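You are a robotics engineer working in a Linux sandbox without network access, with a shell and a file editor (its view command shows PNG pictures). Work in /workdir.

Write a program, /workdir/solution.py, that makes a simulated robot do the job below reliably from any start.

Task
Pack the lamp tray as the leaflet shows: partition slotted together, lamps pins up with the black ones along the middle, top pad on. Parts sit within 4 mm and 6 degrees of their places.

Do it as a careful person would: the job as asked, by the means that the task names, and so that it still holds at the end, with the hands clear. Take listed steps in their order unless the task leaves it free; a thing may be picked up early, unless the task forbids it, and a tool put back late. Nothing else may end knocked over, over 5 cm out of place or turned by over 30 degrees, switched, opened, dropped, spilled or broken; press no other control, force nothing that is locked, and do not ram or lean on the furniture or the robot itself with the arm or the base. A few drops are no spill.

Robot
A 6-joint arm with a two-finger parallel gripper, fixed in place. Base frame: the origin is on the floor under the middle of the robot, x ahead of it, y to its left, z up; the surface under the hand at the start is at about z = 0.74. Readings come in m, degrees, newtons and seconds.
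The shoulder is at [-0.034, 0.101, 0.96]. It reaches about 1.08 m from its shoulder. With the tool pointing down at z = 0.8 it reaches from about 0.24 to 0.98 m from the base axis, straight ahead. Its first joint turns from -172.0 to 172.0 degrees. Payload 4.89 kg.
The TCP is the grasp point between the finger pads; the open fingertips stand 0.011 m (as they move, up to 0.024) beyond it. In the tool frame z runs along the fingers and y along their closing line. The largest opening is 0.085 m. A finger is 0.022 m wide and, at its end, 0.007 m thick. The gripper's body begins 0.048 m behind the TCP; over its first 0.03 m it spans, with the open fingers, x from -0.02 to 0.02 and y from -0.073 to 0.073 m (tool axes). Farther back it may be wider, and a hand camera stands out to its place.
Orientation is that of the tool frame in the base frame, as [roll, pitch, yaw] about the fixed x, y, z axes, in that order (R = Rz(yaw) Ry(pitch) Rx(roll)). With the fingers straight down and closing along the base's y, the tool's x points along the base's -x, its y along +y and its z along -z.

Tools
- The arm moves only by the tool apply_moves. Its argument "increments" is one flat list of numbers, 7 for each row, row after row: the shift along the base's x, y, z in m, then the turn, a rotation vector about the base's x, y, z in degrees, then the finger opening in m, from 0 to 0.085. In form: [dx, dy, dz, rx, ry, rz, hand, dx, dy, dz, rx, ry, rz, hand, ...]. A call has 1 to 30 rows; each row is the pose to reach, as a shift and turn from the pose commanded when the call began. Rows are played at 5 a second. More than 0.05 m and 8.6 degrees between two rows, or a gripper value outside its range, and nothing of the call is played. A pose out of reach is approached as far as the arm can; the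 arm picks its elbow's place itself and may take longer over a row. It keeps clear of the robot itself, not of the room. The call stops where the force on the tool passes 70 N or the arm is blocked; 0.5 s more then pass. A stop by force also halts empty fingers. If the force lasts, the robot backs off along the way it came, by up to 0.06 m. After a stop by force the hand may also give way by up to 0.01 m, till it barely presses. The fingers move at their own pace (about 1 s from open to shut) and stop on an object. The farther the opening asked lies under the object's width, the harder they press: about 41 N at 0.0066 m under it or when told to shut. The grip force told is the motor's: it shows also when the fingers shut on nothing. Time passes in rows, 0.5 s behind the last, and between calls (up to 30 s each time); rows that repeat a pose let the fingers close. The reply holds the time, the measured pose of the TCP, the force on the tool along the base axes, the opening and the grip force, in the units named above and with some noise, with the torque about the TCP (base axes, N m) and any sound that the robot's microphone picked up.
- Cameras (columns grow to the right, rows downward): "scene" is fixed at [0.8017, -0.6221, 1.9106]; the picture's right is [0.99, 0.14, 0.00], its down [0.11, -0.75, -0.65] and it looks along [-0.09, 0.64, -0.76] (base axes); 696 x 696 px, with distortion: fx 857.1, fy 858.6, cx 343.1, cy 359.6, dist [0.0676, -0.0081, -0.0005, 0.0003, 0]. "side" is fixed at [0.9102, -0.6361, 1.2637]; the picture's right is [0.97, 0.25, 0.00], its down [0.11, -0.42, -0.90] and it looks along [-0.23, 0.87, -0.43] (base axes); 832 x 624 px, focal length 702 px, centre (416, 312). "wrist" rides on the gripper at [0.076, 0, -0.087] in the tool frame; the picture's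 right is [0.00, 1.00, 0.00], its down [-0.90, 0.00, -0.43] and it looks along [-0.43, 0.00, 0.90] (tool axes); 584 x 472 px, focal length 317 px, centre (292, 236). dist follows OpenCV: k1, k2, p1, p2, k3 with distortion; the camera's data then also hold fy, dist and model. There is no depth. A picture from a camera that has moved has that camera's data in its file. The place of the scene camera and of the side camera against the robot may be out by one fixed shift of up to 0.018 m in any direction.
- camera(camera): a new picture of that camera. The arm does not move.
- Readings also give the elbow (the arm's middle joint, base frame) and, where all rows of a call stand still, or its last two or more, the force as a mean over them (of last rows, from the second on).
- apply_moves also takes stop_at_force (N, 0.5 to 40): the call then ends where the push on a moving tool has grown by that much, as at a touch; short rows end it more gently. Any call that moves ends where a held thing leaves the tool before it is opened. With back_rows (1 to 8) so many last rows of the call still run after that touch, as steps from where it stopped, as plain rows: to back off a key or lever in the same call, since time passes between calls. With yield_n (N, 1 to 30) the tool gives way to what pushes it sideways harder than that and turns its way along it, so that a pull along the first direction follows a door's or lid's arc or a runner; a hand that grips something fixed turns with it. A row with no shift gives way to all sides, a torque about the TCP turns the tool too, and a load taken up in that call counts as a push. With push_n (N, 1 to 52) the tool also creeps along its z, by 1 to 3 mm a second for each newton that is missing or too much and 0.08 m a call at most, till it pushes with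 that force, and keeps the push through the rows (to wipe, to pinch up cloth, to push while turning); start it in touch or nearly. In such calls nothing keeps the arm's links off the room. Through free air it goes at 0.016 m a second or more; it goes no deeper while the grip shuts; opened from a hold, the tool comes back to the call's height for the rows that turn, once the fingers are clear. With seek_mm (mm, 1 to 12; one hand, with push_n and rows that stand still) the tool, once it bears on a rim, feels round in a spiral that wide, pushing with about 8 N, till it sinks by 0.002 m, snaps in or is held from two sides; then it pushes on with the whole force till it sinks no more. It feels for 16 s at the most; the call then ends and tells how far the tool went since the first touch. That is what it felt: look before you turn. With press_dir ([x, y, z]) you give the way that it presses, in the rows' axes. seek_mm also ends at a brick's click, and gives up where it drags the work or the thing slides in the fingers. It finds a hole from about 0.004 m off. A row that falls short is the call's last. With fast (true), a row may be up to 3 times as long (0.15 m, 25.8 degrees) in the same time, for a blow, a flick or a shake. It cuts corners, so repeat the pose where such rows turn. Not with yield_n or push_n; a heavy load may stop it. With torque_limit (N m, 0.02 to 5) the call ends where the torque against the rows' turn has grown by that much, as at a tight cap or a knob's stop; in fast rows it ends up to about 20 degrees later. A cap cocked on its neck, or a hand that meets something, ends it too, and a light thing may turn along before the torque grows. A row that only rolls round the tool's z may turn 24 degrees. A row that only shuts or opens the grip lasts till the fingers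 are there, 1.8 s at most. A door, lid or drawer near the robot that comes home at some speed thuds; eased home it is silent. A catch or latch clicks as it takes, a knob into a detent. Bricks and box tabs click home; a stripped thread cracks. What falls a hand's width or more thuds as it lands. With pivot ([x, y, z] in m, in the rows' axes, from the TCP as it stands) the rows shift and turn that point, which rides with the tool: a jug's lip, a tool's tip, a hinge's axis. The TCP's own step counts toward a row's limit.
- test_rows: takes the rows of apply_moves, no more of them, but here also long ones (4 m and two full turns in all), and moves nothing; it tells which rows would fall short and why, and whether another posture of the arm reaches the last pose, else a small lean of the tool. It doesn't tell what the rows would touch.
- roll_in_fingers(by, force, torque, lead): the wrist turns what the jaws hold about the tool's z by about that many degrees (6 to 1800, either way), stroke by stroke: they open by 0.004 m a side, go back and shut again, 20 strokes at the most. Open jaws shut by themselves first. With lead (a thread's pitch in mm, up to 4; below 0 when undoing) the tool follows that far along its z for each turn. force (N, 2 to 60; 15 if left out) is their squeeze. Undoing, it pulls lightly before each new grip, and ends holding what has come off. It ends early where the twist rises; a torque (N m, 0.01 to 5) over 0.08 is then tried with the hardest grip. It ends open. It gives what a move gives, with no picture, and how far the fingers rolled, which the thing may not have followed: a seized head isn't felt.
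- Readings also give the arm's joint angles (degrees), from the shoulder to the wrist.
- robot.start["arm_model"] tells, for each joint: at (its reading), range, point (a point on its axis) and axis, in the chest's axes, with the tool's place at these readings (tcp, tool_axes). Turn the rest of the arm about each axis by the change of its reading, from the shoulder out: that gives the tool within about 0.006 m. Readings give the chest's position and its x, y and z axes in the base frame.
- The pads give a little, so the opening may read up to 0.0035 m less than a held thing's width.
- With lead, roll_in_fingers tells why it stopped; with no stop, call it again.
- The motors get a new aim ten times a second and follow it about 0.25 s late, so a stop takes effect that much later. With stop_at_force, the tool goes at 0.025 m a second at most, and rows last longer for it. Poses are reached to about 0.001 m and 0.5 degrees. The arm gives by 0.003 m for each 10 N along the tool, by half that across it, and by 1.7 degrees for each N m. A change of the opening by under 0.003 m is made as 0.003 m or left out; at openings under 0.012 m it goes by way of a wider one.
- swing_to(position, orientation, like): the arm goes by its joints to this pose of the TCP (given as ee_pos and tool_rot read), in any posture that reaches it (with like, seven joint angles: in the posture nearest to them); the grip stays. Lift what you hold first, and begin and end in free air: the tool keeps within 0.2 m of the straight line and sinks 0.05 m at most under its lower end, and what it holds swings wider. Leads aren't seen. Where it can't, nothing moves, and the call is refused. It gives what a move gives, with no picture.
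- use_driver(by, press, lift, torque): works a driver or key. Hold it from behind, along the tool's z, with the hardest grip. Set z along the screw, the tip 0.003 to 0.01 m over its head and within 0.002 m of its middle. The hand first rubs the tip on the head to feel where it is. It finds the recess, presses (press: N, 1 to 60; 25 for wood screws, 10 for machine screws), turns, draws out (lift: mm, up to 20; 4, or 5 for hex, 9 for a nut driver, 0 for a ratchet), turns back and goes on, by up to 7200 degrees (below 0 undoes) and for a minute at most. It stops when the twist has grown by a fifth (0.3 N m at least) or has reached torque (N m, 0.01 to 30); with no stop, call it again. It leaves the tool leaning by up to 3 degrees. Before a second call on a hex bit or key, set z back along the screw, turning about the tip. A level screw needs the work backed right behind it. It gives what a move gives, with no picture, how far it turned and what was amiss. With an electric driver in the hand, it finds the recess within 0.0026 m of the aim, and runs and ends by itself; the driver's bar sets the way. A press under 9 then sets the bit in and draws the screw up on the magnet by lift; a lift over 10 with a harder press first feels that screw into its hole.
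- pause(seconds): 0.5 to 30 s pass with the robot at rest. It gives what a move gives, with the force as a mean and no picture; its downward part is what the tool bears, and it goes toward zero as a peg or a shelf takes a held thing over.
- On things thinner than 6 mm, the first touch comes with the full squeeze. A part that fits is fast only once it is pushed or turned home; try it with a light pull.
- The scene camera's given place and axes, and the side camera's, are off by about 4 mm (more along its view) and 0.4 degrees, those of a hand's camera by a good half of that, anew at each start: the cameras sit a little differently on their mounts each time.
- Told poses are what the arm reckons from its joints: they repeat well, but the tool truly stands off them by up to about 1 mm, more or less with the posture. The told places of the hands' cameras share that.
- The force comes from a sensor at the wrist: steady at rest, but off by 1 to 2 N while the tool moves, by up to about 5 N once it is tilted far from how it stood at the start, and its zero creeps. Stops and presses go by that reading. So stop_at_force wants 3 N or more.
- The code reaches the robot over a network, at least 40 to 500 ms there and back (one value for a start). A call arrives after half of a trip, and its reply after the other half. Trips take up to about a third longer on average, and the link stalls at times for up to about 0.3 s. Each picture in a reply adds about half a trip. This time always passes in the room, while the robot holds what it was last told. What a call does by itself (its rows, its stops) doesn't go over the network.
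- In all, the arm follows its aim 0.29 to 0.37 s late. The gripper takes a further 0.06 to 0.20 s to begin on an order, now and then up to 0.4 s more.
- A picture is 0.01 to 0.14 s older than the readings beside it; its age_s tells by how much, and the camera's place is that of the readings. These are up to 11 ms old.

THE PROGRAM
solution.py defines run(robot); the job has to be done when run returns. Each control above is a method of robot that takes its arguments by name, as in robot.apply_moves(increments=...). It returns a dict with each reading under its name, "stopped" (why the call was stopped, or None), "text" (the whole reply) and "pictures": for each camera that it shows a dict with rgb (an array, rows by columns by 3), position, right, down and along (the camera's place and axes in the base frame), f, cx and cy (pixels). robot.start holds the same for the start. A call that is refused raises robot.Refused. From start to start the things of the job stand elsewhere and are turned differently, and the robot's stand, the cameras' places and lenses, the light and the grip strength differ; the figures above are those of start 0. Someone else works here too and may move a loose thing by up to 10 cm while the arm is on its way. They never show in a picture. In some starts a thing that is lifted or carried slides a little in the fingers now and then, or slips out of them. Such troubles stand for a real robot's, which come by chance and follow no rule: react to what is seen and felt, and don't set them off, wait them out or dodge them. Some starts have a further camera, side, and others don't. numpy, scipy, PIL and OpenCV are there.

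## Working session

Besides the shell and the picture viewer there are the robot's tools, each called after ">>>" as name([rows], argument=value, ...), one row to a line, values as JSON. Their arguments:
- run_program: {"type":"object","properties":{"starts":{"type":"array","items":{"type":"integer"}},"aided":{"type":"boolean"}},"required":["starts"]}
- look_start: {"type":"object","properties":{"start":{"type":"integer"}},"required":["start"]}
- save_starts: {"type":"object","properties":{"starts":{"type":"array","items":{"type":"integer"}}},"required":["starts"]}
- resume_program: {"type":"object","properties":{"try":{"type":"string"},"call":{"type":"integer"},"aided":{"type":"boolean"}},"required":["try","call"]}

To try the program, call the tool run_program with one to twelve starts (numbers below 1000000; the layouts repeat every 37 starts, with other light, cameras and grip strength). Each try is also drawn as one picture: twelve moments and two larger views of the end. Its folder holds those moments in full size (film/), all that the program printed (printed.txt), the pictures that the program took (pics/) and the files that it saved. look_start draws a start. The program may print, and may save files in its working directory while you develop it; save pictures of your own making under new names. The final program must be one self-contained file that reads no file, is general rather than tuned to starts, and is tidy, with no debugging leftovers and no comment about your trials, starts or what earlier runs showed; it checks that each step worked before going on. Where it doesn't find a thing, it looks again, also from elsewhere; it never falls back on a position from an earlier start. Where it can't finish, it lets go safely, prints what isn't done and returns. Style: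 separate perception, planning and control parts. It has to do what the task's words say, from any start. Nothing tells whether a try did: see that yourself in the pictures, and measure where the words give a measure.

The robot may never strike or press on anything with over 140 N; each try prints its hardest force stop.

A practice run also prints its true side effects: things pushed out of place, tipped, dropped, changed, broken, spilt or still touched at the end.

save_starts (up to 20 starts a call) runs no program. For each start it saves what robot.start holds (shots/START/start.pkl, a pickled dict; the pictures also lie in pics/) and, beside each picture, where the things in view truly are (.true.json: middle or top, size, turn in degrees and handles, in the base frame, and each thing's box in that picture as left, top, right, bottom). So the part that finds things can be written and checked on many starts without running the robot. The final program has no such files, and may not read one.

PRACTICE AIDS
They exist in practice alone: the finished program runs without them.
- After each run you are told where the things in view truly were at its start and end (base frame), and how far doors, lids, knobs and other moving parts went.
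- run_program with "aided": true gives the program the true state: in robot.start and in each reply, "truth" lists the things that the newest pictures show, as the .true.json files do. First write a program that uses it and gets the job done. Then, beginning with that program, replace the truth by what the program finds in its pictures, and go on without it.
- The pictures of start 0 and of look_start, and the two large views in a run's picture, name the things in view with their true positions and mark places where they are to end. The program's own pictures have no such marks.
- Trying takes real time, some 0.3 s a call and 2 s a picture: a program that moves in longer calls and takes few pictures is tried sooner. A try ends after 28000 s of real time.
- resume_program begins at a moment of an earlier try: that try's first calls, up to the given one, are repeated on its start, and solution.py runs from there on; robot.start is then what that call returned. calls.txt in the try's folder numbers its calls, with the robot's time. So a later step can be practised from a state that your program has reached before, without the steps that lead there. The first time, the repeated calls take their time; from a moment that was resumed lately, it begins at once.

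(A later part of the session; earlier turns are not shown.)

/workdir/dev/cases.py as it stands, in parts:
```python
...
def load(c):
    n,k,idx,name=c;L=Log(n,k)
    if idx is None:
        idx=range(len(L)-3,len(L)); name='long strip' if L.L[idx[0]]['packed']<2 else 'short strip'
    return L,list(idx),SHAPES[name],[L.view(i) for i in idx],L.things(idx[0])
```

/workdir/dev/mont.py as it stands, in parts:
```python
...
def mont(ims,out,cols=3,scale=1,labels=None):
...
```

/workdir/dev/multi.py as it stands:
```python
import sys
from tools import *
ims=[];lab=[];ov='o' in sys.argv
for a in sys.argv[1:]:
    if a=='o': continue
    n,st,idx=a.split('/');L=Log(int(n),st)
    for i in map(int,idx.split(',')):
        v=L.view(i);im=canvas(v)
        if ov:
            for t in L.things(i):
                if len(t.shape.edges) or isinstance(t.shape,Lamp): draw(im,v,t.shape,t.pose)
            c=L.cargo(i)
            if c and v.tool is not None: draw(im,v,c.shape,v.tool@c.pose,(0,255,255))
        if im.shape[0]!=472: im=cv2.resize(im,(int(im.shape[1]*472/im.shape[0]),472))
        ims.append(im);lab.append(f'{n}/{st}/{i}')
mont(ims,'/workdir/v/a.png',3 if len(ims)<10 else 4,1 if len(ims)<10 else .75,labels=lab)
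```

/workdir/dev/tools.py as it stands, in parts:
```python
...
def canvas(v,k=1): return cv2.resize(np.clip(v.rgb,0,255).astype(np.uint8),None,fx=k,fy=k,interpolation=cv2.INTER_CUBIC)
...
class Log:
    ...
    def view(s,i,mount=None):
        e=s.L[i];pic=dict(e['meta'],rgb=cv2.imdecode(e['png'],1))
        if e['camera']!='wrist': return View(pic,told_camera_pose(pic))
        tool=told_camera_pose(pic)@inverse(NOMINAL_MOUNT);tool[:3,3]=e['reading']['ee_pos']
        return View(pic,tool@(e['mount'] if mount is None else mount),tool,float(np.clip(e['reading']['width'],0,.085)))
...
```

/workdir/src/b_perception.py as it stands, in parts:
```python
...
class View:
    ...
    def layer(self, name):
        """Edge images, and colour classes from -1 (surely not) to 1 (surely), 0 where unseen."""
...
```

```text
SUMMARY packed 5 events ['INJECT long strip', 'SLIPPED long strip 127 240', 'REGRIP long strip', 'PROP long strip', 'REGRIP long strip', 'SCOOP long strip', 'NOPICK long strip', 'REGRIP long strip', 'SCOOP long strip', 'STEADY 0.0029', 'SEARCH long strip', 'REGRIP long strip', 'INJECT short strip', 'SLIPPED short strip 91 341', 'REGRIP short strip', 'INJECT short strip', 'SLIPPED short strip 145 234', 'REGRIP short strip', 'SCOOP short strip', 'STEADY 0.0029', 'REGRIP short strip', 'PUTBACK white lamp']
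cpu 206.336159146 calls 361 pics 96

start 900207: the program ran to its end; ended at 542 s after 209 calls; force stops 0; side effects: lt lamp3 is still touched; picture: runs/021_start900207/film.png
truly, at the start (base frame, m): lamp tray middle [0.745, 0.138, 0.764], turned -45.0 degrees; long partition strip middle [0.866, -0.178, 0.766], turned -51.0 degrees; long partition strip middle [0.892, -0.157, 0.766], turned -51.0 degrees; short partition strip middle [0.787, -0.242, 0.766], turned -51.0 degrees; short partition strip middle [0.813, -0.221, 0.766], turned -51.0 degrees; short partition strip middle [0.839, -0.199, 0.766], turned -51.0 degrees; white spot lamp middle [0.46, 0.115, 0.769], turned -32.0 degrees; white spot lamp middle [0.311, 0.278, 0.769], turned -81.0 degrees; white spot lamp middle [0.499, 0.224, 0.769], turned 119.0 degrees; white spot lamp middle [0.654, 0.013, 0.769], turned -167.0 degrees; black spot lamp middle [0.38, 0.206, 0.769], turned -50.0 degrees; black spot lamp middle [0.413, 0.3, 0.769], turned 6.0 degrees; black spot lamp middle [0.608, 0.254, 0.769], turned 64.0 degrees; black spot lamp middle [0.562, 0.338, 0.769], turned 127.0 degrees; white spot lamp middle [0.612, 0.086, 0.769], turned 46.0 degrees; white spot lamp middle [0.456, 0.377, 0.769], turned -162.0 degrees
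truly, at the end (base frame, m): lamp tray middle [0.745, 0.138, 0.764], turned -44.0 degrees; long partition strip middle [0.726, 0.117, 0.762], turned -44.0 degrees; long partition strip middle [0.766, 0.157, 0.762], turned -44.0 degrees; short partition strip middle [0.786, 0.097, 0.762], turned 45.0 degrees; short partition strip middle [0.705, 0.177, 0.762], turned 46.0 degrees; short partition strip middle [0.745, 0.137, 0.762], turned 46.0 degrees; white spot lamp middle [0.46, 0.115, 0.769], turned -32.0 degrees; white spot lamp middle [0.311, 0.278, 0.769], turned -81.0 degrees; white spot lamp middle [0.499, 0.224, 0.769], turned 119.0 degrees; white spot lamp middle [0.654, 0.013, 0.769], turned -167.0 degrees; black spot lamp middle [0.38, 0.206, 0.769], turned -50.0 degrees; black spot lamp middle [0.413, 0.3, 0.769], turned 6.0 degrees; black spot lamp middle [0.608, 0.254, 0.769], turned 64.0 degrees; black spot lamp middle [0.562, 0.338, 0.769], turned 127.0 degrees; white spot lamp middle [0.612, 0.086, 0.769], turned 46.0 degrees; white spot lamp middle [0.456, 0.377, 0.769], turned -162.0 degrees
                                                                                                                                                                                                                                                                                                                                                                                                                                                                                                                                                                                                                                                                                                                                                                                                                                                                                                                                                                                                                                                                                                                                                                                                                                                                                                                 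                                                                                                                                                                                                                                                                                                                                                                                                                                                                                                                                                                                                                                                                                                                                                                                                                                                                                                                                                                                 
SUMMARY packed 5 events ['INJECT long strip', 'SLIPPED long strip 103 293', 'REGRIP long strip', 'INJECT short strip', 'SLIPPED short strip 114 356', 'REGRIP short strip', 'SCOOP short strip', 'STEADY 0.0028', 'REGRIP short strip', 'PUTBACK white lamp']
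cpu 65.106032304 calls 211 pics 54

start 900100: the program ran to its end; ended at 1182 s after 420 calls; force stops 0; side effects: none; picture: runs/021_start900100/film.png
truly, at the start (base frame, m): lamp tray middle [0.701, 0.151, 0.764], turned -49.0 degrees; long partition strip middle [0.748, -0.129, 0.766], turned -41.0 degrees; long partition strip middle [0.771, -0.103, 0.766], turned -41.0 degrees; short partition strip middle [0.681, -0.206, 0.766], turned -41.0 degrees; short partition strip middle [0.704, -0.18, 0.766], turned -41.0 degrees; short partition strip middle [0.726, -0.155, 0.766], turned -41.0 degrees; white spot lamp middle [0.479, 0.231, 0.769], turned -23.0 degrees; white spot lamp middle [0.258, 0.247, 0.769], turned 122.0 degrees; white spot lamp middle [0.491, 0.02, 0.769], turned -98.0 degrees; white spot lamp middle [0.448, 0.361, 0.769], turned -73.0 degrees; black spot lamp middle [0.314, 0.19, 0.769], turned -153.0 degrees; black spot lamp middle [0.369, 0.286, 0.769], turned 27.0 degrees; black spot lamp middle [0.441, 0.095, 0.769], turned -108.0 degrees; black spot lamp middle [0.594, 0.484, 0.769], turned -99.0 degrees; white spot lamp middle [0.599, 0.046, 0.769], turned 71.0 degrees; white spot lamp middle [0.402, 0.441, 0.769], turned -3.0 degrees
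truly, at the end (base frame, m): lamp tray middle [0.721, -0.165, 0.785], turned -129.0 degrees; long partition strip middle [0.7, -0.146, 0.783], turned -129.0 degrees; long partition strip middle [0.743, -0.183, 0.783], turned -129.0 degrees; short partition strip middle [0.682, -0.205, 0.809], turned -41.0 degrees; short partition strip middle [0.757, -0.12, 0.783], turned -41.0 degrees; short partition strip middle [0.721, -0.165, 0.783], turned -41.0 degrees; white spot lamp middle [0.479, 0.231, 0.769], turned -23.0 degrees; white spot lamp middle [0.258, 0.247, 0.769], turned 122.0 degrees; white spot lamp middle [0.491, 0.02, 0.769], turned -98.0 degrees; white spot lamp middle [0.448, 0.361, 0.769], turned -73.0 degrees; black spot lamp middle [0.314, 0.19, 0.769], turned -153.0 degrees; black spot lamp middle [0.369, 0.286, 0.769], turned 27.0 degrees; black spot lamp middle [0.441, 0.095, 0.769], turned -108.0 degrees; black spot lamp middle [0.594, 0.484, 0.769], turned -99.0 degrees; white spot lamp middle [0.599, 0.046, 0.769], turned 71.0 degrees; white spot lamp middle [0.402, 0.441, 0.769], turned -3.0 degrees
                                                                                                                                                                                                                                                                                                                                                                                                                                                                                                                                                                                                                                                                                                                                                                                                                                                                                                                                                                                                                                                                                                                                                                                                                                                                                                     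                                                                                                                                                                                                                                                                                                                                                                                                                                                                                                                                                                                                                                                                                                                                                                                                                                                                                                                                                                                   
SUMMARY packed 4 events ['SHIFT 1', 'SHORT 31', 'PUTBACK long strip', 'SEARCH long strip', 'REGRIP long strip', 'SHIFT 4', 'SHORT 48', 'PUTBACK short strip', 'SLIPPED short strip 60 315', 'REGRIP short strip', 'SHORT 24', 'PUTBACK short strip', 'STEADY 0.0023']
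cpu 286.611640342 calls 420 pics 140

start 900101: the program ran to its end; ended at 1432 s after 587 calls; force stops 0; side effects: none; picture: runs/021_start900101/film.png
truly, at the start (base frame, m): lamp tray middle [0.684, 0.153, 0.764], turned -44.0 degrees; long partition strip middle [0.848, -0.132, 0.766], turned -40.0 degrees; long partition strip middle [0.87, -0.106, 0.766], turned -40.0 degrees; short partition strip middle [0.783, -0.211, 0.766], turned -40.0 degrees; short partition strip middle [0.804, -0.184, 0.766], turned -40.0 degrees; short partition strip middle [0.826, -0.158, 0.766], turned -40.0 degrees; white spot lamp middle [0.487, 0.121, 0.769], turned 60.0 degrees; white spot lamp middle [0.279, 0.325, 0.769], turned -90.0 degrees; white spot lamp middle [0.609, -0.033, 0.769], turned 85.0 degrees; white spot lamp middle [0.388, 0.143, 0.769], turned 127.0 degrees; black spot lamp middle [0.453, 0.246, 0.769], turned -12.0 degrees; black spot lamp middle [0.335, 0.246, 0.769], turned -125.0 degrees; black spot lamp middle [0.545, 0.314, 0.769], turned 46.0 degrees; black spot lamp middle [0.555, 0.419, 0.769], turned 91.0 degrees; white spot lamp middle [0.394, 0.387, 0.769], turned -3.0 degrees; white spot lamp middle [0.637, 0.54, 0.769], turned -43.0 degrees
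truly, at the end (base frame, m): lamp tray middle [0.683, 0.153, 0.764], turned -44.0 degrees; long partition strip middle [0.664, 0.131, 0.762], turned -44.0 degrees; long partition strip middle [0.703, 0.172, 0.762], turned -44.0 degrees; short partition strip middle [0.725, 0.112, 0.762], turned 46.0 degrees; short partition strip middle [0.643, 0.191, 0.762], turned 46.0 degrees; short partition strip middle [0.683, 0.152, 0.762], turned 46.0 degrees; white spot lamp middle [0.743, 0.173, 0.773], turned 137.0 degrees; white spot lamp middle [0.706, 0.051, 0.773], turned 137.0 degrees; white spot lamp middle [0.66, 0.253, 0.773], turned 135.0 degrees; white spot lamp middle [0.702, 0.213, 0.773], turned 136.0 degrees; black spot lamp middle [0.662, 0.172, 0.773], turned -44.0 degrees; black spot lamp middle [0.745, 0.093, 0.773], turned 136.0 degrees; black spot lamp middle [0.621, 0.211, 0.773], turned -44.0 degrees; black spot lamp middle [0.704, 0.132, 0.773], turned 136.0 degrees; white spot lamp middle [0.785, 0.135, 0.773], turned -44.0 degrees; white spot lamp middle [0.665, 0.091, 0.773], turned -45.0 degrees
                                                                                                                                                                                                                                                                                                                                                                                                                                                                                                                                                                                                                                                                                                                                                                                                                                                                                                                                                                                                                                                                                                                                                                                                                                                                                                            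                                                                                                                                                                                                                                                                                                                                                                                                                                                                                                                                                                                                                                                                                                                                                                                                                                                                                                                                                                                                            
SUMMARY packed 18 events ['SHIFT 2', 'LOSTTRAY', 'PUTBACK short strip', 'REGRIP short strip', 'SHIFT 9', 'LOSTTRAY', 'PUTBACK black lamp', 'AGAIN black lamp', 'SHIFT 15', 'LOSTTRAY', 'PUTBACK white lamp', 'AGAIN white lamp']
cpu 130.99512843600002 calls 587 pics 152

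start 900102: the program ran to its end; ended at 1814 s after 803 calls; force stops 0; side effects: none; picture: runs/021_start900102/film.png
truly, at the start (base frame, m): lamp tray middle [0.736, 0.07, 0.764], turned -46.0 degrees; long partition strip middle [0.907, -0.184, 0.766], turned -43.0 degrees; long partition strip middle [0.93, -0.159, 0.766], turned -43.0 degrees; short partition strip middle [0.838, -0.259, 0.766], turned -43.0 degrees; short partition strip middle [0.861, -0.234, 0.766], turned -43.0 degrees; short partition strip middle [0.884, -0.209, 0.766], turned -43.0 degrees; white spot lamp middle [0.5, 0.182, 0.769], turned -55.0 degrees; white spot lamp middle [0.336, 0.233, 0.769], turned -180.0 degrees; white spot lamp middle [0.799, 0.236, 0.769], turned -3.0 degrees; white spot lamp middle [0.648, 0.471, 0.769], turned 150.0 degrees; black spot lamp middle [0.44, 0.108, 0.769], turned -83.0 degrees; black spot lamp middle [0.595, -0.028, 0.769], turned 173.0 degrees; black spot lamp middle [0.628, 0.279, 0.769], turned 39.0 degrees; black spot lamp middle [0.594, 0.398, 0.769], turned -60.0 degrees; white spot lamp middle [0.41, 0.3, 0.769], turned -140.0 degrees; white spot lamp middle [0.59, 0.201, 0.769], turned 34.0 degrees
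truly, at the end (base frame, m): lamp tray middle [0.738, 0.069, 0.764], turned -47.0 degrees; long partition strip middle [0.717, 0.05, 0.762], turned -47.0 degrees; long partition strip middle [0.758, 0.089, 0.762], turned -47.0 degrees; short partition strip middle [0.777, 0.028, 0.762], turned 44.0 degrees; short partition strip middle [0.699, 0.111, 0.762], turned 43.0 degrees; short partition strip middle [0.737, 0.07, 0.762], turned 44.0 degrees; white spot lamp middle [0.838, 0.046, 0.773], turned -47.0 degrees; white spot lamp middle [0.715, 0.01, 0.773], turned 134.0 degrees; white spot lamp middle [0.638, 0.092, 0.773], turned -46.0 degrees; white spot lamp middle [0.755, -0.031, 0.773], turned 133.0 degrees; black spot lamp middle [0.718, 0.09, 0.773], turned -46.0 degrees; black spot lamp middle [0.795, 0.008, 0.773], turned 134.0 degrees; black spot lamp middle [0.757, 0.048, 0.773], turned -47.0 degrees; black spot lamp middle [0.678, 0.131, 0.773], turned -48.0 degrees; white spot lamp middle [0.72, 0.17, 0.773], turned 134.0 degrees; white spot lamp middle [0.676, 0.052, 0.773], turned -47.0 degrees
                                                                                                                                                                                                                                                                                                                                                                                                                                                                                                                                                                                                                                                                                                                                                                                                                                                                                                                                                                                                                                                                                                                                                                                                                                                                                                                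                                                                                                                                                                                                                                                                                                                                                                                                                                                                                                                                                                                                                                                                                                                                                                                                           
SUMMARY packed 18 events ['SHIFT 0', 'SHORT 23', 'UNSEEN', 'REGRIP long strip', 'SHORT 6', 'SHIFT 3', 'SHORT 44', 'PUTBACK short strip', 'REGRIP short strip', 'SHIFT 7', 'SHORT 47', 'PUTBACK white lamp', 'RESCUE white lamp 0 744', 'RESCUE white lamp 0 744', 'AGAIN white lamp', 'SHORT 4', 'DOUBT white lamp', 'DOUBT white lamp', 'SHIFT 17', 'SHORT 22', 'SHORT 22', 'SHORT 22', 'PUTBACK top pad', 'REGRIP top pad']
cpu 191.93941384599998 calls 803 pics 198

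start 900103: the program ran to its end; ended at 114 s after 46 calls; force stops 0; side effects: none; picture: runs/021_start900103/film.png
truly, at the start (base frame, m): lamp tray middle [0.793, 0.196, 0.764], turned -47.0 degrees; long partition strip middle [0.938, -0.084, 0.766], turned -52.0 degrees; long partition strip middle [0.964, -0.063, 0.766], turned -52.0 degrees; short partition strip middle [0.857, -0.147, 0.766], turned -52.0 degrees; short partition strip middle [0.884, -0.126, 0.766], turned -52.0 degrees; short partition strip middle [0.911, -0.105, 0.766], turned -52.0 degrees; white spot lamp middle [0.778, -0.03, 0.769], turned -173.0 degrees; white spot lamp middle [0.372, 0.328, 0.769], turned -12.0 degrees; white spot lamp middle [0.552, 0.345, 0.769], turned 157.0 degrees; white spot lamp middle [0.63, 0.31, 0.769], turned 35.0 degrees; black spot lamp middle [0.619, 0.156, 0.769], turned 9.0 degrees; black spot lamp middle [0.445, 0.273, 0.769], turned 17.0 degrees; black spot lamp middle [0.503, 0.18, 0.769], turned -98.0 degrees; black spot lamp middle [0.707, 0.666, 0.769], turned -20.0 degrees; white spot lamp middle [0.668, 0.403, 0.769], turned 76.0 degrees; white spot lamp middle [0.716, 0.553, 0.769], turned 85.0 degrees
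truly, at the end (base frame, m): lamp tray middle [0.793, 0.196, 0.764], turned -47.0 degrees; long partition strip middle [0.937, -0.084, 0.766], turned -52.0 degrees; long partition strip middle [0.979, -0.051, 0.756], turned -52.0 degrees; short partition strip middle [0.857, -0.147, 0.766], turned -52.0 degrees; short partition strip middle [0.884, -0.126, 0.766], turned -52.0 degrees; short partition strip middle [0.911, -0.105, 0.766], turned -52.0 degrees; white spot lamp middle [0.778, -0.03, 0.769], turned -173.0 degrees; white spot lamp middle [0.372, 0.328, 0.769], turned -12.0 degrees; white spot lamp middle [0.552, 0.345, 0.769], turned 157.0 degrees; white spot lamp middle [0.63, 0.31, 0.769], turned 35.0 degrees; black spot lamp middle [0.619, 0.156, 0.769], turned 9.0 degrees; black spot lamp middle [0.445, 0.273, 0.769], turned 17.0 degrees; black spot lamp middle [0.503, 0.18, 0.769], turned -98.0 degrees; black spot lamp middle [0.707, 0.666, 0.769], turned -20.0 degrees; white spot lamp middle [0.668, 0.403, 0.769], turned 76.0 degrees; white spot lamp middle [0.716, 0.553, 0.769], turned 85.0 degrees
                                                                                                                                                                                                                                                                                                                                                                                                                                                                                                                                                                                                                                                                                                                                                                                                                                                                                                                                                                                                                                                                                                                                                                                                                                                                                                           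                                                                                                                                                                                                                                                                                                                                                                                                                                                                                                                                                                                                                                                                                                                                                                                                                                                                                                                                                                                                                                                                                                                                                                           
SUMMARY packed 0 events ['SLIPPED long strip 56 322', 'REGRIP long strip']
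cpu 28.445070805 calls 46 pics 20
```

```bash
cd /workdir; for k in 900203 900204 900103; do echo == $k; grep -v "^PIC" runs/021_start$k/printed.txt | cut -c1-170 | sed -n '/SLIPPED/,$p' | head -32; done
```

```text
== 900203
    SLIPPED long strip 187 208 [805.7 -10.7 836.6 | 0.0 0.0 -45.5]
    stray long strip 3 0 Fit([682.9 -161.5 819.6 | 38.8 -6.7 -50.1] 0.30 0.70mm) 5.3754
    SEARCH long strip
    tray [0.0 0.1 0.0 | 0.0 0.0 -0.0] 1.0000 0.0000
    tray [-0.1 0.0 0.0 | 0.0 0.0 -0.0] 0.9085 0.0000
    tray [0.2 -0.2 0.0 | 0.0 0.0 0.0] 0.9353 0.0000
    stray long strip 3 0 Fit([937.3 288.5 780.1 | -8.0 0.5 -53.7] 0.48 1.84mm) 0.0000
    tray [-0.0 0.2 0.0 | 0.0 0.0 0.0] 0.9820 0.0001
    tray [-0.1 -0.1 0.0 | 0.0 0.0 0.0] 0.9720 0.0000
    tray [0.1 0.0 0.0 | 0.0 0.0 -0.0] 0.9254 0.0000
    stray long strip 3 0 Fit([819.4 349.6 792.4 | -20.4 16.8 -9.1] 0.32 0.23mm) 0.1575
    tray [0.1 0.4 0.0 | 0.0 0.0 -0.0] 0.9919 0.0001
    tray [-0.2 -0.5 0.0 | 0.0 0.0 0.0] 0.8093 0.0001
    tray [0.3 -0.2 0.0 | 0.0 0.0 0.0] 0.8625 0.0001
    stray long strip 3 0 Fit([479.3 110.8 788.3 | -56.4 -2.9 -51.8] 0.22 0.39mm) 1.4281
    stray long strip 3 0 Fit([571.9 -73.0 819.1 | -28.6 -91.2 100.2] 0.25 0.57mm) 10.7719
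    stray long strip 3 0 Fit([800.4 -234.3 789.5 | -33.5 -23.9 44.1] 0.35 0.39mm) 4.6776
    stray long strip 6 0 Fit([791.9 -278.7 765.3 | -27.7 -21.6 67.1] 0.20 0.24mm) 0.9763
    stray long strip 3 0 Fit([1137.1 267.0 795.7 | 11.8 55.2 88.1] 0.00 1000.00mm) 0.1841
    stray long strip 3 0 Fit([382.0 95.6 736.5 | 48.9 -20.2 -41.9] 0.38 0.26mm) 10.1206
    stray long strip 6 0 Fit([393.9 84.7 738.7 | -20.3 -48.5 127.6] 0.32 0.08mm) 6.0406
    stray long strip 9 0 Fit([366.0 112.7 739.0 | -14.5 -34.7 131.2] 0.39 0.15mm) 4.0855
    stray long strip 3 0 Fit([389.2 1.6 838.6 | 90.8 -22.9 -51.8] 0.26 0.59mm) 7.7220
    stray long strip 3 0 Fit([407.6 200.9 765.9 | 18.8 -38.1 -132.9] 0.22 0.48mm) 1.0306
    stray long strip 3 0 Fit([1109.2 -223.3 813.0 | 54.6 21.1 45.4] 0.51 0.38mm) 6.8145
    stray long strip 6 0 Fit([1094.8 -226.9 817.7 | -32.4 18.2 40.0] 0.29 0.12mm) 17.8204
    stray long strip 3 0 Fit([791.1 546.2 780.5 | -29.5 -2.6 -140.4] 0.47 0.67mm) 2.5297
    stray long strip 6 0 Fit([784.7 548.2 769.5 | 20.2 25.5 27.5] 0.39 0.81mm) 20.2862
    stray long strip 9 0 Fit([793.4 559.0 775.6 | 27.9 17.5 41.1] 0.28 0.47mm) 27.4950
    stray long strip 3 0 Fit([310.9 168.4 738.3 | 53.8 -22.5 -41.1] 0.54 0.18mm) 7.2583
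    stray long strip 6 0 Fit([318.7 160.3 739.0 | 36.3 -15.2 -43.3] 0.42 0.07mm) 6.7857
    stray long strip 9 0 Fit([293.6 186.4 738.5 | -31.8 -76.2 116.4] 0.35 0.12mm) 6.2627
== 900204
    SLIPPED long strip 89 244 [889.6 5.7 837.9 | 0.0 0.1 -43.4]
    stray long strip 3 0 Fit([898.5 17.6 742.9 | -85.4 36.4 -36.2] 0.91 0.16mm) 45.2002
    stray long strip 6 0 Fit([898.5 17.7 743.5 | 43.3 101.4 98.8] 0.90 0.11mm) 65.1174
    REGRIP long strip
Stopped: a long strip cannot be gripped where it lies. Not packed: long strip, long strip, short strip, short strip, short strip, white lamp, white lamp, white lamp, whit
                                                                                                                                                                          
SUMMARY packed 0 events ['INJECT long strip', 'SLIPPED long strip 89 244', 'REGRIP long strip']
cpu 29.920011166 calls 46 pics 20
== 900103
    SLIPPED long strip 56 322 [962.8 -63.6 804.0 | 0.0 -0.0 -51.9]
    stray long strip 3 0 Fit([970.7 -57.2 771.9 | 70.5 144.9 41.2] 0.94 0.08mm) 7.9163
    stray long strip 6 0 Fit([970.8 -57.2 771.7 | -135.3 65.9 -18.6] 0.94 0.04mm) 11.7974
    REGRIP long strip
Stopped: a long strip cannot be gripped where it lies. Not packed: long strip, long strip, short strip, short strip, short strip, white lamp, white lamp, white lamp, whit
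                                                                                                                                                                          
SUMMARY packed 0 events ['SLIPPED long strip 56 322', 'REGRIP long strip']
cpu 28.445070805 calls 46 pics 20
```

```bash
cd /workdir/dev && grep -n -E "PIC|SLIPPED" ../runs/021_start900203/printed.txt | grep -A4 SLIPPED | head -6; python3 multi.py 21/900203/22,23,24 21/900204/14,15,18 21/900103/14,15,18
```

```text
36:    SLIPPED long strip 187 208 [805.7 -10.7 836.6 | 0.0 0.0 -45.5]
37:PIC 18 call 55 wrist t 112.9
38:PIC 19 call 57 wrist t 117.8
39:PIC 20 call 59 wrist t 122.7
42:PIC 21 call 62 wrist t 137.8
--
```

View /workdir/v/a.png

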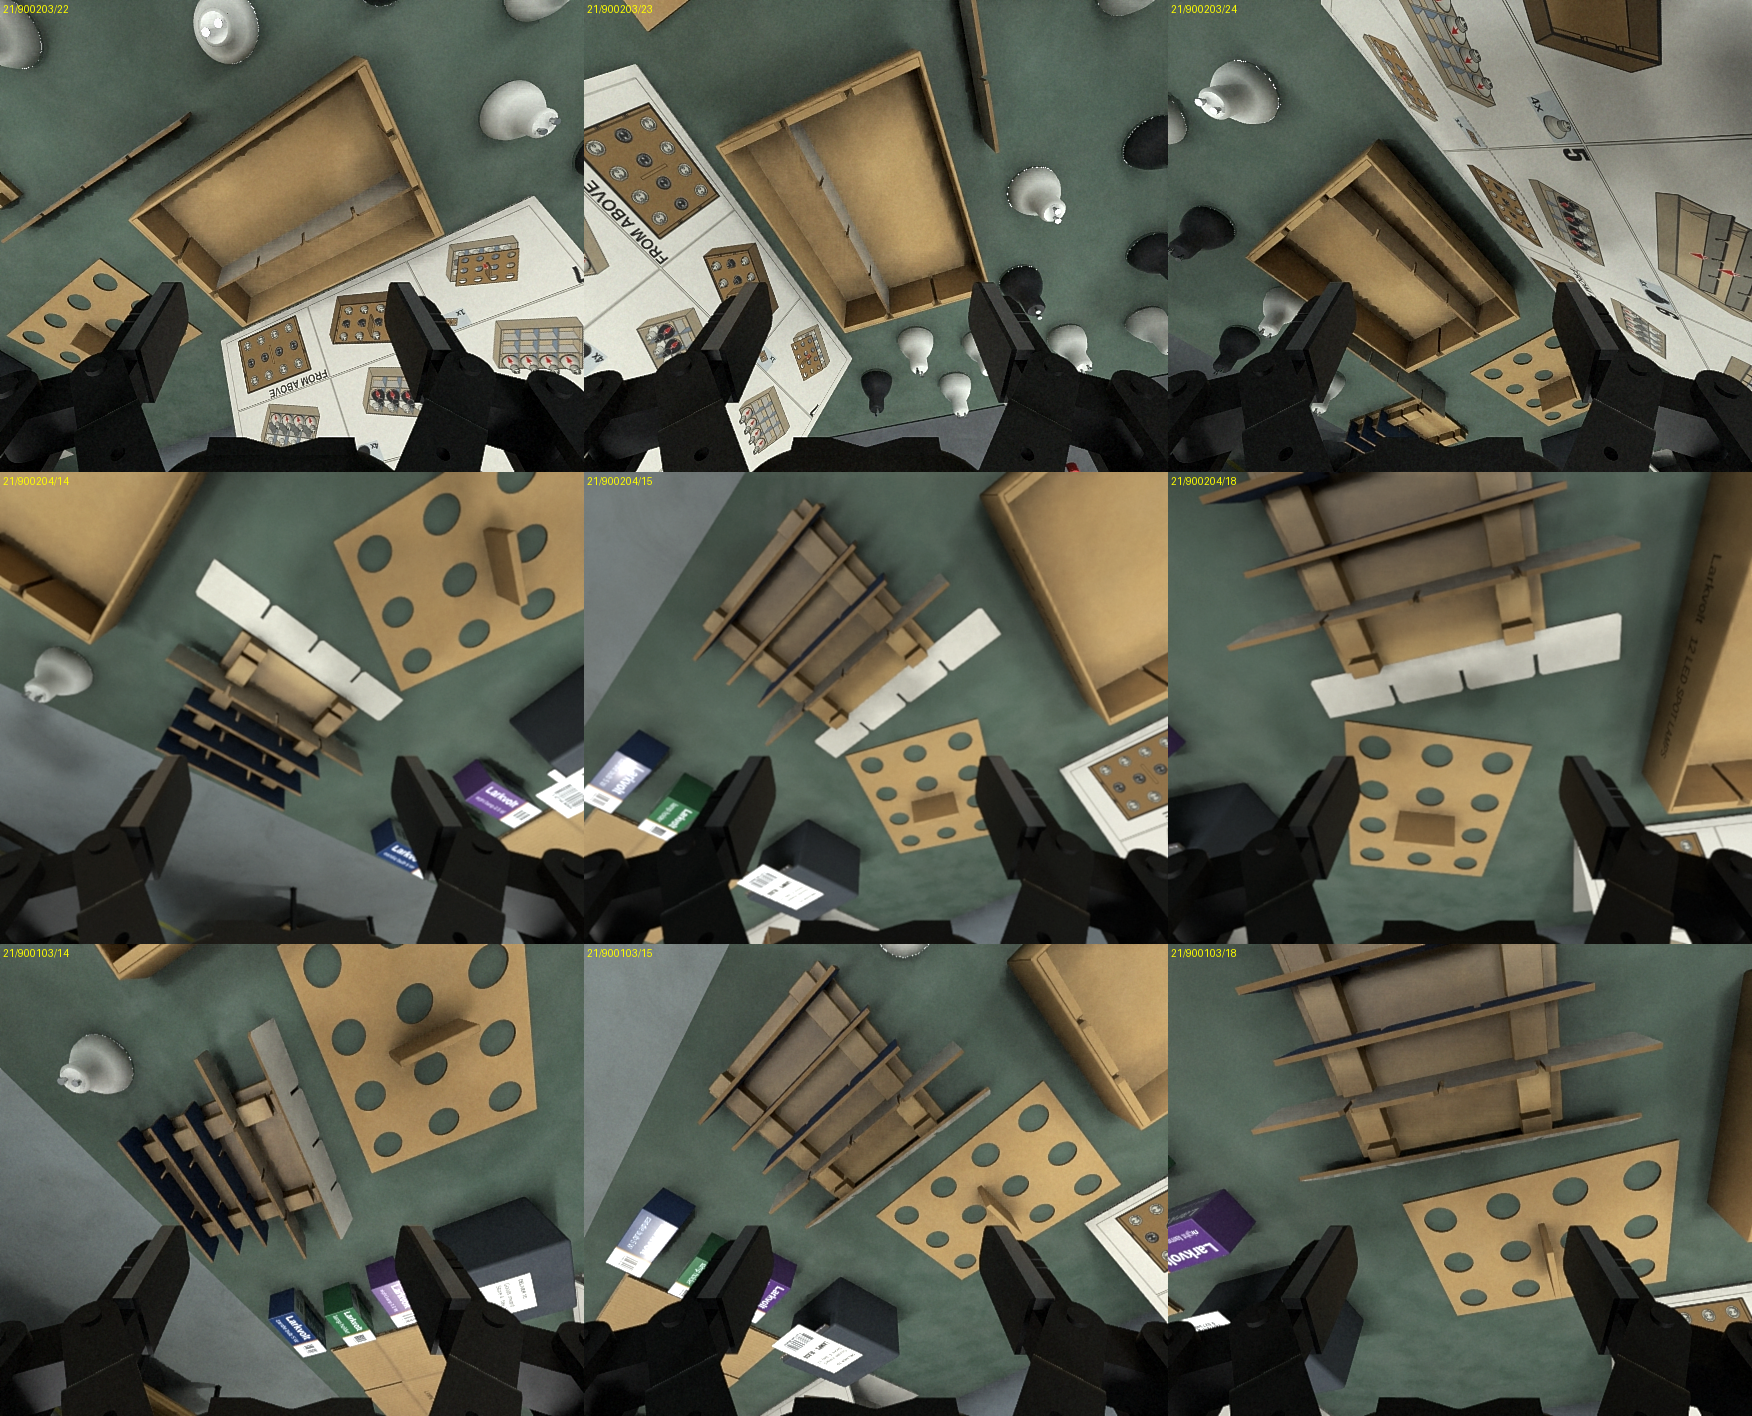

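```bash
cd /workdir
grep -v -E "^PIC|^    tray \[" runs/021_start900100/printed.txt | cut -c1-190 | sed -n '/SHIFT 1/,$p' | grep -v -E "stray.* [39] 0" | head -70
```

```text
    SHIFT 1 [-69.6 -3.7 0.0 | 0.0 0.0 9.8]
STOP call 60 stopped in row 15: the force on the tool changed by as much as was asked; the commanded po [0.6353, 0.1792, 0.8144] [0.0, 0.0, 1.0] [-0.02, 0.04, 0.02] 0.003
    lowered 0.0311 (0.0000 -0.2000 1.2000) (0.0600 0.0400 0.0200)
    SHORT 31
    PUTBACK long strip
STOP call 66 stopped in row 18: the force on the tool changed by as much as was asked; the commanded po [0.7488, -0.1294, 0.7878] [-0.6, -0.1, 0.7] [-0.03, -0.08, -0.01] 0.003
    set down 0.0025
    tray search Fit([698.5 152.4 739.7 | 0.0 0.0 131.0] 0.92 0.09mm)
    SEARCH long strip
    stray long strip 6 0 Fit([478.3 -70.2 739.1 | 22.0 -9.1 -44.3] 0.35 0.20mm) 3.0382
    stray long strip 6 0 Fit([322.0 56.5 776.1 | 29.7 -6.9 -42.6] 0.19 0.18mm) 3.1256
    stray long strip 6 0 Fit([450.3 -63.7 832.3 | 50.9 -7.4 -42.6] 0.08 0.15mm) 9.2364
    stray long strip 6 0 Fit([1072.6 -238.5 827.0 | -87.2 152.6 26.2] 0.26 0.16mm) 11.9656
    stray long strip 6 0 Fit([235.3 174.6 737.9 | 77.5 -32.4 -36.4] 0.46 0.13mm) 16.5085
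    stray long strip 6 0 Fit([748.9 -128.8 748.2 | 0.1 0.0 -41.0] 0.88 0.05mm) 4.1069
    REGRIP long strip
    gripped 0.0030
    lowered 0.0005 (0.7000 -0.9000 0.5000) (0.1200 0.1100 0.0100)
    packed long strip [-0.0 0.0 -0.5 | 0.0 0.0 0.0] 0.8100
    rack [726.0 -154.0 739.7 | 0.0 0.0 -41.0] (0.8696 0.7593 0.9889)
    strip Fit([726.8 -154.5 747.7 | 0.0 0.0 -41.0] 0.99 0.11mm)
    above [0.0 -0.1 0.0 | 0.0 0.0 -0.0] 0.8556 0.0001
    gripped 0.0027
    lowered 0.0007 (0.3000 -0.7000 0.6000) (0.0900 0.0400 0.0100)
    packed short strip [0.0 0.0 -3.0 | -0.0 0.2 -0.0] 1.0000
    rack [728.0 -156.0 739.7 | 0.0 0.0 -41.0] (0.6207 0.9222)
    strip Fit([704.2 -179.9 747.7 | 0.0 0.0 -41.0] 0.92 0.11mm)
    above [0.4 -0.1 0.0 | 0.0 0.0 -0.1] 0.8333 0.0001
    gripped 0.0027
    lowered 0.0009 (-0.1000 -0.1000 0.2000) (0.0100 -0.0200 0.0100)
    packed short strip [0.0 0.0 -2.0 | -0.0 1.2 -0.0] 0.9437
    rack [726.0 -154.0 739.7 | 0.0 0.0 -41.0] (0.7889)
    strip Fit([682.1 -205.8 747.7 | 0.0 0.0 -41.1] 0.79 0.11mm)
    above [-0.2 0.0 0.0 | 0.0 0.0 0.0] 0.7889 0.0001
    gripped 0.0027
    SHIFT 4 [-13.8 -28.7 0.0 | 0.0 0.0 4.5]
STOP call 331 stopped in row 10: the force on the tool changed by as much as was asked; the commanded po [0.7104, 0.1052, 0.8314] [0.5, -0.7, 2.0] [0.07, 0.06, 0.0] 0.0027
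    lowered 0.0475 (0.4000 -0.8000 1.3000) (0.0900 0.1200 -0.0100)
    SHORT 48
    PUTBACK short strip
STOP call 335 stopped in row 6: the held thing left the tool; the commanded pose is now the measured one [0.6828, -0.2033, 0.8351] [0.3, -0.9, 0.5] [0.12, 0.03, 0.01] 0.0
    SLIPPED short strip 60 315 [681.6 -203.9 808.0 | -0.2 0.3 -41.7]
    stray short strip 6 0 Fit([682.6 -206.2 747.9 | -0.2 -0.5 139.0] 0.92 0.05mm) 7.4657
    REGRIP short strip
    gripped 0.0027
STOP call 363 stopped in row 16: the force on the tool changed by as much as was asked; the commanded po [0.7291, 0.1028, 0.8128] [0.5, -0.9, 0.2] [0.12, 0.08, 0.0] 0.0027
    lowered 0.0290 (0.6000 -0.7000 0.2000) (0.0900 0.0900 0.0000)
STOP call 365 stopped in row 7: the force on the tool changed by as much as was asked; the commanded pos [0.7295, 0.1029, 0.8083] [0.3, -1.3, 2.1] [0.18, 0.02, -0.01] 0.0027
    pushed 0.0245 (0.2000 -0.7000 1.8000) (0.1000 -0.0200 -0.0100)
    SHORT 24
    PUTBACK short strip
STOP call 371 stopped in row 4: the force on the tool changed by as much as was asked; the commanded pos [0.6824, -0.2062, 0.8318] [0.1, -0.9, 1.2] [0.06, 0.04, 0.0] 0.0027
    set down 0.0460
STOP call 374 stopped in row 18: the force on the tool changed by as much as was asked; the commanded po [0.6824, -0.2057, 0.7893] [0.5, -0.5, 0.7] [0.07, 0.11, 0.01] 0.0141
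    STEADY 0.0023
    tray search Fit([920.4 -36.2 716.7 | 0.0 0.0 50.3] 0.25 1.26mm)
    tray search Fit([675.8 164.0 739.7 | 0.0 0.0 -48.8] 0.00 1000.00mm)
    tray search Fit([675.8 164.0 739.7 | 0.0 0.0 -48.8] 0.00 1000.00mm)
    tray search Fit([675.8 164.0 739.7 | 0.0 0.0 -48.8] 0.00 1000.00mm)
    tray search Fit([675.8 164.0 739.7 | 0.0 0.0 -48.8] 0.00 1000.00mm)
    tray search Fit([675.8 164.0 739.7 | 0.0 0.0 -48.8] 0.00 1000.00mm)
    tray search Fit([675.8 164.0 739.7 | 0.0 0.0 -48.8] 0.00 1000.00mm)
    tray search Fit([675.8 164.0 739.7 | 0.0 0.0 -48.8] 0.00 1000.00mm)
    tray search Fit([675.8 164.0 739.7 | 0.0 0.0 -48.8] 0.00 1000.00mm)
    tray search Fit([675.8 164.0 739.7 | 0.0 0.0 -48.8] 0.00 1000.00mm)
    tray search Fit([675.8 164.0 739.7 | 0.0 0.0 -48.8] 0.00 1000.00mm)
    tray search Fit([721.4 -164.6 760.7 | 0.0 0.0 51.5] 0.94 0.10mm)
    tray search Fit([721.2 -164.6 760.1 | -0.0 -0.0 -128.5] 0.89 0.07mm)
    tray search Fit([721.3 -164.6 760.3 | -0.0 -0.0 -128.5] 0.91 0.07mm)
Stopped: the tray was not found again. Not packed: short strip, white lamp, white lamp, white lamp, white lamp, black lamp, black lamp, black lamp, black lamp, white lamp, white lamp, white 
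```

```bash
cd /workdir && grep -B14 "STOP call 363" runs/021_start900100/printed.txt | cut -c1-150; python3 - <<'E'
import pickle
L=pickle.load(open('/workdir/runs/021_start900100/log.pkl','rb'))
for i,e in enumerate(L):
    if 340<e['call']<400 and e['truth']:
        print(i,e['call'],e['reading']['ee_pos'],[ (t['name'][:6],t.get('centre'),t.get('yaw'),t.get('tilt'),t.get('foot_top_z')) for t in e['truth'] if 'short' in t['name'] or 'tray' in t['name']][:2])
E
```

```text
PIC 112 call 338 wrist t 999.2
PIC 113 call 340 wrist t 1004.1
PIC 114 call 342 wrist t 1009.3
    stray short strip 3 0 Fit([682.5 -206.1 747.9 | 0.6 -0.2 -40.9] 0.93 0.08mm) 4.1692
PIC 115 call 344 wrist t 1019.3
PIC 116 call 346 wrist t 1024.6
PIC 117 call 348 wrist t 1029.5
    stray short strip 6 0 Fit([682.6 -206.2 747.9 | -0.2 -0.5 139.0] 0.92 0.05mm) 7.4657
    REGRIP short strip
    gripped 0.0027
PIC 118 call 357 wrist t 1061.9
    tray [-6.5 7.1 0.0 | 0.0 0.0 1.2] 0.0411 0.0015
PIC 119 call 359 wrist t 1064.1
    tray [15.5 18.2 0.0 | 0.0 0.0 -4.6] 0.7690 0.0001
STOP call 363 stopped in row 16: the force on the tool changed by as much as was asked; the commanded po [0.7291, 0.1028, 0.8128] [0.5, -0.9, 0.2] [0.
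114 342 [0.6721, -0.271, 0.9634] [('lamp t', [0.698, 0.152, 0.764], -49.0, 0, [0.74, 0.788]), ('short ', [0.683, -0.206, 0.766], -41.0, 0, [0.748, 0.784])]
115 344 [0.6947, -0.2261, 0.8847] [('lamp t', [0.698, 0.152, 0.764], -49.0, 0, [0.74, 0.788]), ('short ', [0.683, -0.206, 0.766], -41.0, 0, [0.748, 0.784])]
116 346 [0.6599, -0.2109, 0.8861] [('lamp t', [0.698, 0.152, 0.764], -49.0, 0, [0.74, 0.788]), ('short ', [0.683, -0.206, 0.766], -41.0, 0, [0.748, 0.784])]
117 348 [0.6817, -0.1833, 0.8845] [('lamp t', [0.698, 0.152, 0.764], -49.0, 0, [0.74, 0.788]), ('short ', [0.683, -0.206, 0.766], -41.0, 0, [0.748, 0.784])]
118 357 [0.6766, 0.0713, 0.8732] [('lamp t', [0.698, 0.152, 0.764], -49.0, 0, [0.74, 0.788]), ('short ', [0.677, 0.072, 0.852], 46.0, 0, [0.834, 0.871])]
119 359 [0.6778, 0.0714, 0.934] [('lamp t', [0.698, 0.152, 0.764], -49.0, 0, [0.74, 0.788]), ('short ', [0.678, 0.072, 0.913], 46.0, 0, [0.894, 0.931])]
120 380 [0.7072, 0.1494, 0.9887] [('lamp t', [0.721, -0.165, 0.785], -129.0, 0, [0.761, 0.809]), ('short ', [0.682, -0.205, 0.809], -41.0, 13, [0.773, 0.846])]
121 382 [0.6868, 0.2278, 0.9876] [('lamp t', [0.721, -0.165, 0.785], -129.0, 0, [0.761, 0.809]), ('short ', [0.682, -0.205, 0.809], -41.0, 13, [0.773, 0.846])]
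122 384 [0.5173, 0.1663, 0.9889] [('lamp t', [0.721, -0.165, 0.785], -129.0, 0, [0.761, 0.809]), ('short ', [0.682, -0.205, 0.809], -41.0, 13, [0.773, 0.846])]
123 386 [0.3574, 0.1084, 0.9874] [('lamp t', [0.721, -0.165, 0.785], -129.0, 0, [0.761, 0.809]), ('short ', [0.682, -0.205, 0.809], -41.0, 13, [0.773, 0.846])]
124 388 [0.8556, 0.2895, 0.9885] [('lamp t', [0.721, -0.165, 0.785], -129.0, 0, [0.761, 0.809]), ('short ', [0.682, -0.205, 0.809], -41.0, 13, [0.773, 0.846])]
125 390 [0.9092, 0.2788, 0.9935] [('lamp t', [0.721, -0.165, 0.785], -129.0, 0, [0.761, 0.809]), ('short ', [0.682, -0.205, 0.809], -41.0, 13, [0.773, 0.846])]
126 392 [0.5553, 0.4458, 0.9878] [('lamp t', [0.721, -0.165, 0.785], -129.0, 0, [0.761, 0.809]), ('short ', [0.682, -0.205, 0.809], -41.0, 13, [0.773, 0.846])]
127 394 [0.4222, 0.3258, 0.9885] [('lamp t', [0.721, -0.165, 0.785], -129.0, 0, [0.761, 0.809]), ('short ', [0.682, -0.205, 0.809], -41.0, 13, [0.773, 0.846])]
128 396 [0.2948, 0.212, 0.988] [('lamp t', [0.721, -0.165, 0.785], -129.0, 0, [0.761, 0.809]), ('short ', [0.682, -0.205, 0.809], -41.0, 13, [0.773, 0.846])]
129 398 [0.6724, 0.551, 0.9887] [('lamp t', [0.721, -0.165, 0.785], -129.0, 0, [0.761, 0.809]), ('short ', [0.682, -0.205, 0.809], -41.0, 13, [0.773, 0.846])]
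```

```bash
cd /workdir/dev && cat t24.py | head -40; cat cases.py | head -40; cat > t40.py <<'E'
from t27 import *
ims=[]
for k,idx in ((900203,(18,19,20)),(900100,(19,20,21))):
    L=Log(21,k)
    for i in idx:
        v=L.view(i);print(k,i,L.L[i]['call']);ims.append(canvas(v))
    for i in idx:
        v=L.view(i);g=v.layer('grey');ims.append(np.uint8(np.dstack([127+127*g]*3)))
mont(ims,'/workdir/v/a.png',6,.55)
E
python3 t40.py; grep -n -E "PIC|SEARCH" ../runs/021_start900100/printed.txt | grep -B6 -m1 SEARCH
```

```text
from cases import *
import sys, sol
sol.say=lambda *a: LAST.append(a)
LAST=[]
cases=STRIPS+[(13,900020,(26,27,28),'short strip')] if sys.argv[1]=='s' else LAMPS_+[(13,900021,(124,125,126),'white lamp'),(13,900023,(161,162,163),'black lamp')]
if len(sys.argv)>2: cases=[cases[int(i)] for i in sys.argv[2:]]
for c in cases:
    L,idx,shape,views,things=load(c)
    kind={'long strip':'long','short strip':'short'}.get(shape.name,shape.colour)
    known=[place(t.pose,(0,0,shape.HEIGHT/2)) for t in things if t.shape is shape]
    T=[t for t in tr(L,idx[1]) if kind in t['name'] and all(np.linalg.norm(np.array(t['centre'])-k)>.012 for k in known)]
    mid=np.mean([origin(v.tool) for v in views],0)
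    T.sort(key=lambda t:np.linalg.norm((np.array(t['centre'])-mid)[:2]))
    if not T: print(c,'no truth');continue
    t=T[0];centre=np.r_[np.array(t['centre'][:2])+(.03,-.02),.74]
    t0=time.time()
    ok=locate_stray(views,shape,things,centre,.14);fit=LAST[-1][4]
    def err(p): return '%s tilt %.1f yaw %.1f'%(np.round((place(p,(0,0,shape.HEIGHT/2))-t['centre'])*1e3,1),lean_of(p),wrap(yaw_of(p)-t['yaw'],180))
    print(c[1],shape.name,t['tilt'],ok is not None,'| score %.1f'%LAST[-1][5],'| fit %.2f %.2f'%(fit.support,fit.spread*1e3),err(fit.pose),'%.0fs'%(time.time()-t0))
from tools import *
def tr(L,i):
    e=L.L[i]; return e['truth'] or e['reading'].get('truth') or []
# (run, start, view indices, shape name)
STRIPS=[(11,k,None,None) for k in range(900000,900009)]+[(12,900016,(19,20,21),'long strip'),(12,900016,(34,35,36),'long strip')]
LAMPS_=[(12,900010,(42,43,44),'white lamp'),(12,900010,(60,61,62),'white lamp'),(12,900010,(83,84,85),'white lamp'),
 (12,900011,(53,54,55),'white lamp'),(12,900011,(71,72,73),'black lamp'),(12,900011,(97,98,99),'white lamp'),
 (12,900012,(38,39,40),'white lamp'),(12,900012,(51,52,53),'white lamp'),(12,900012,(66,67,68),'white lamp'),
 (12,900013,(58,59,60),'white lamp'),(12,900014,(56,57,58),'black lamp'),(12,900014,(70,71,72),'black lamp'),(12,900014,(86,87,88),'black lamp'),
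 (12,900015,(72,73,74),'black lamp'),(12,900017,(51,52,53),'white lamp')]
def load(c):
    n,k,idx,name=c;L=Log(n,k)
    if idx is None:
        idx=range(len(L)-3,len(L)); name='long strip' if L.L[idx[0]]['packed']<2 else 'short strip'
    return L,list(idx),SHAPES[name],[L.view(i) for i in idx],L.things(idx[0])
900203 18 55
900203 19 57
900203 20 59
900100 19 72
900100 20 74
900100 21 77
35:PIC 18 call 56 wrist t 114.2
44:PIC 19 call 72 wrist t 152.6
46:PIC 20 call 74 wrist t 155.9
48:PIC 21 call 77 wrist t 162.2
49:PIC 22 call 79 wrist t 167.0
50:PIC 23 call 81 wrist t 171.9
52:    SEARCH long strip
```

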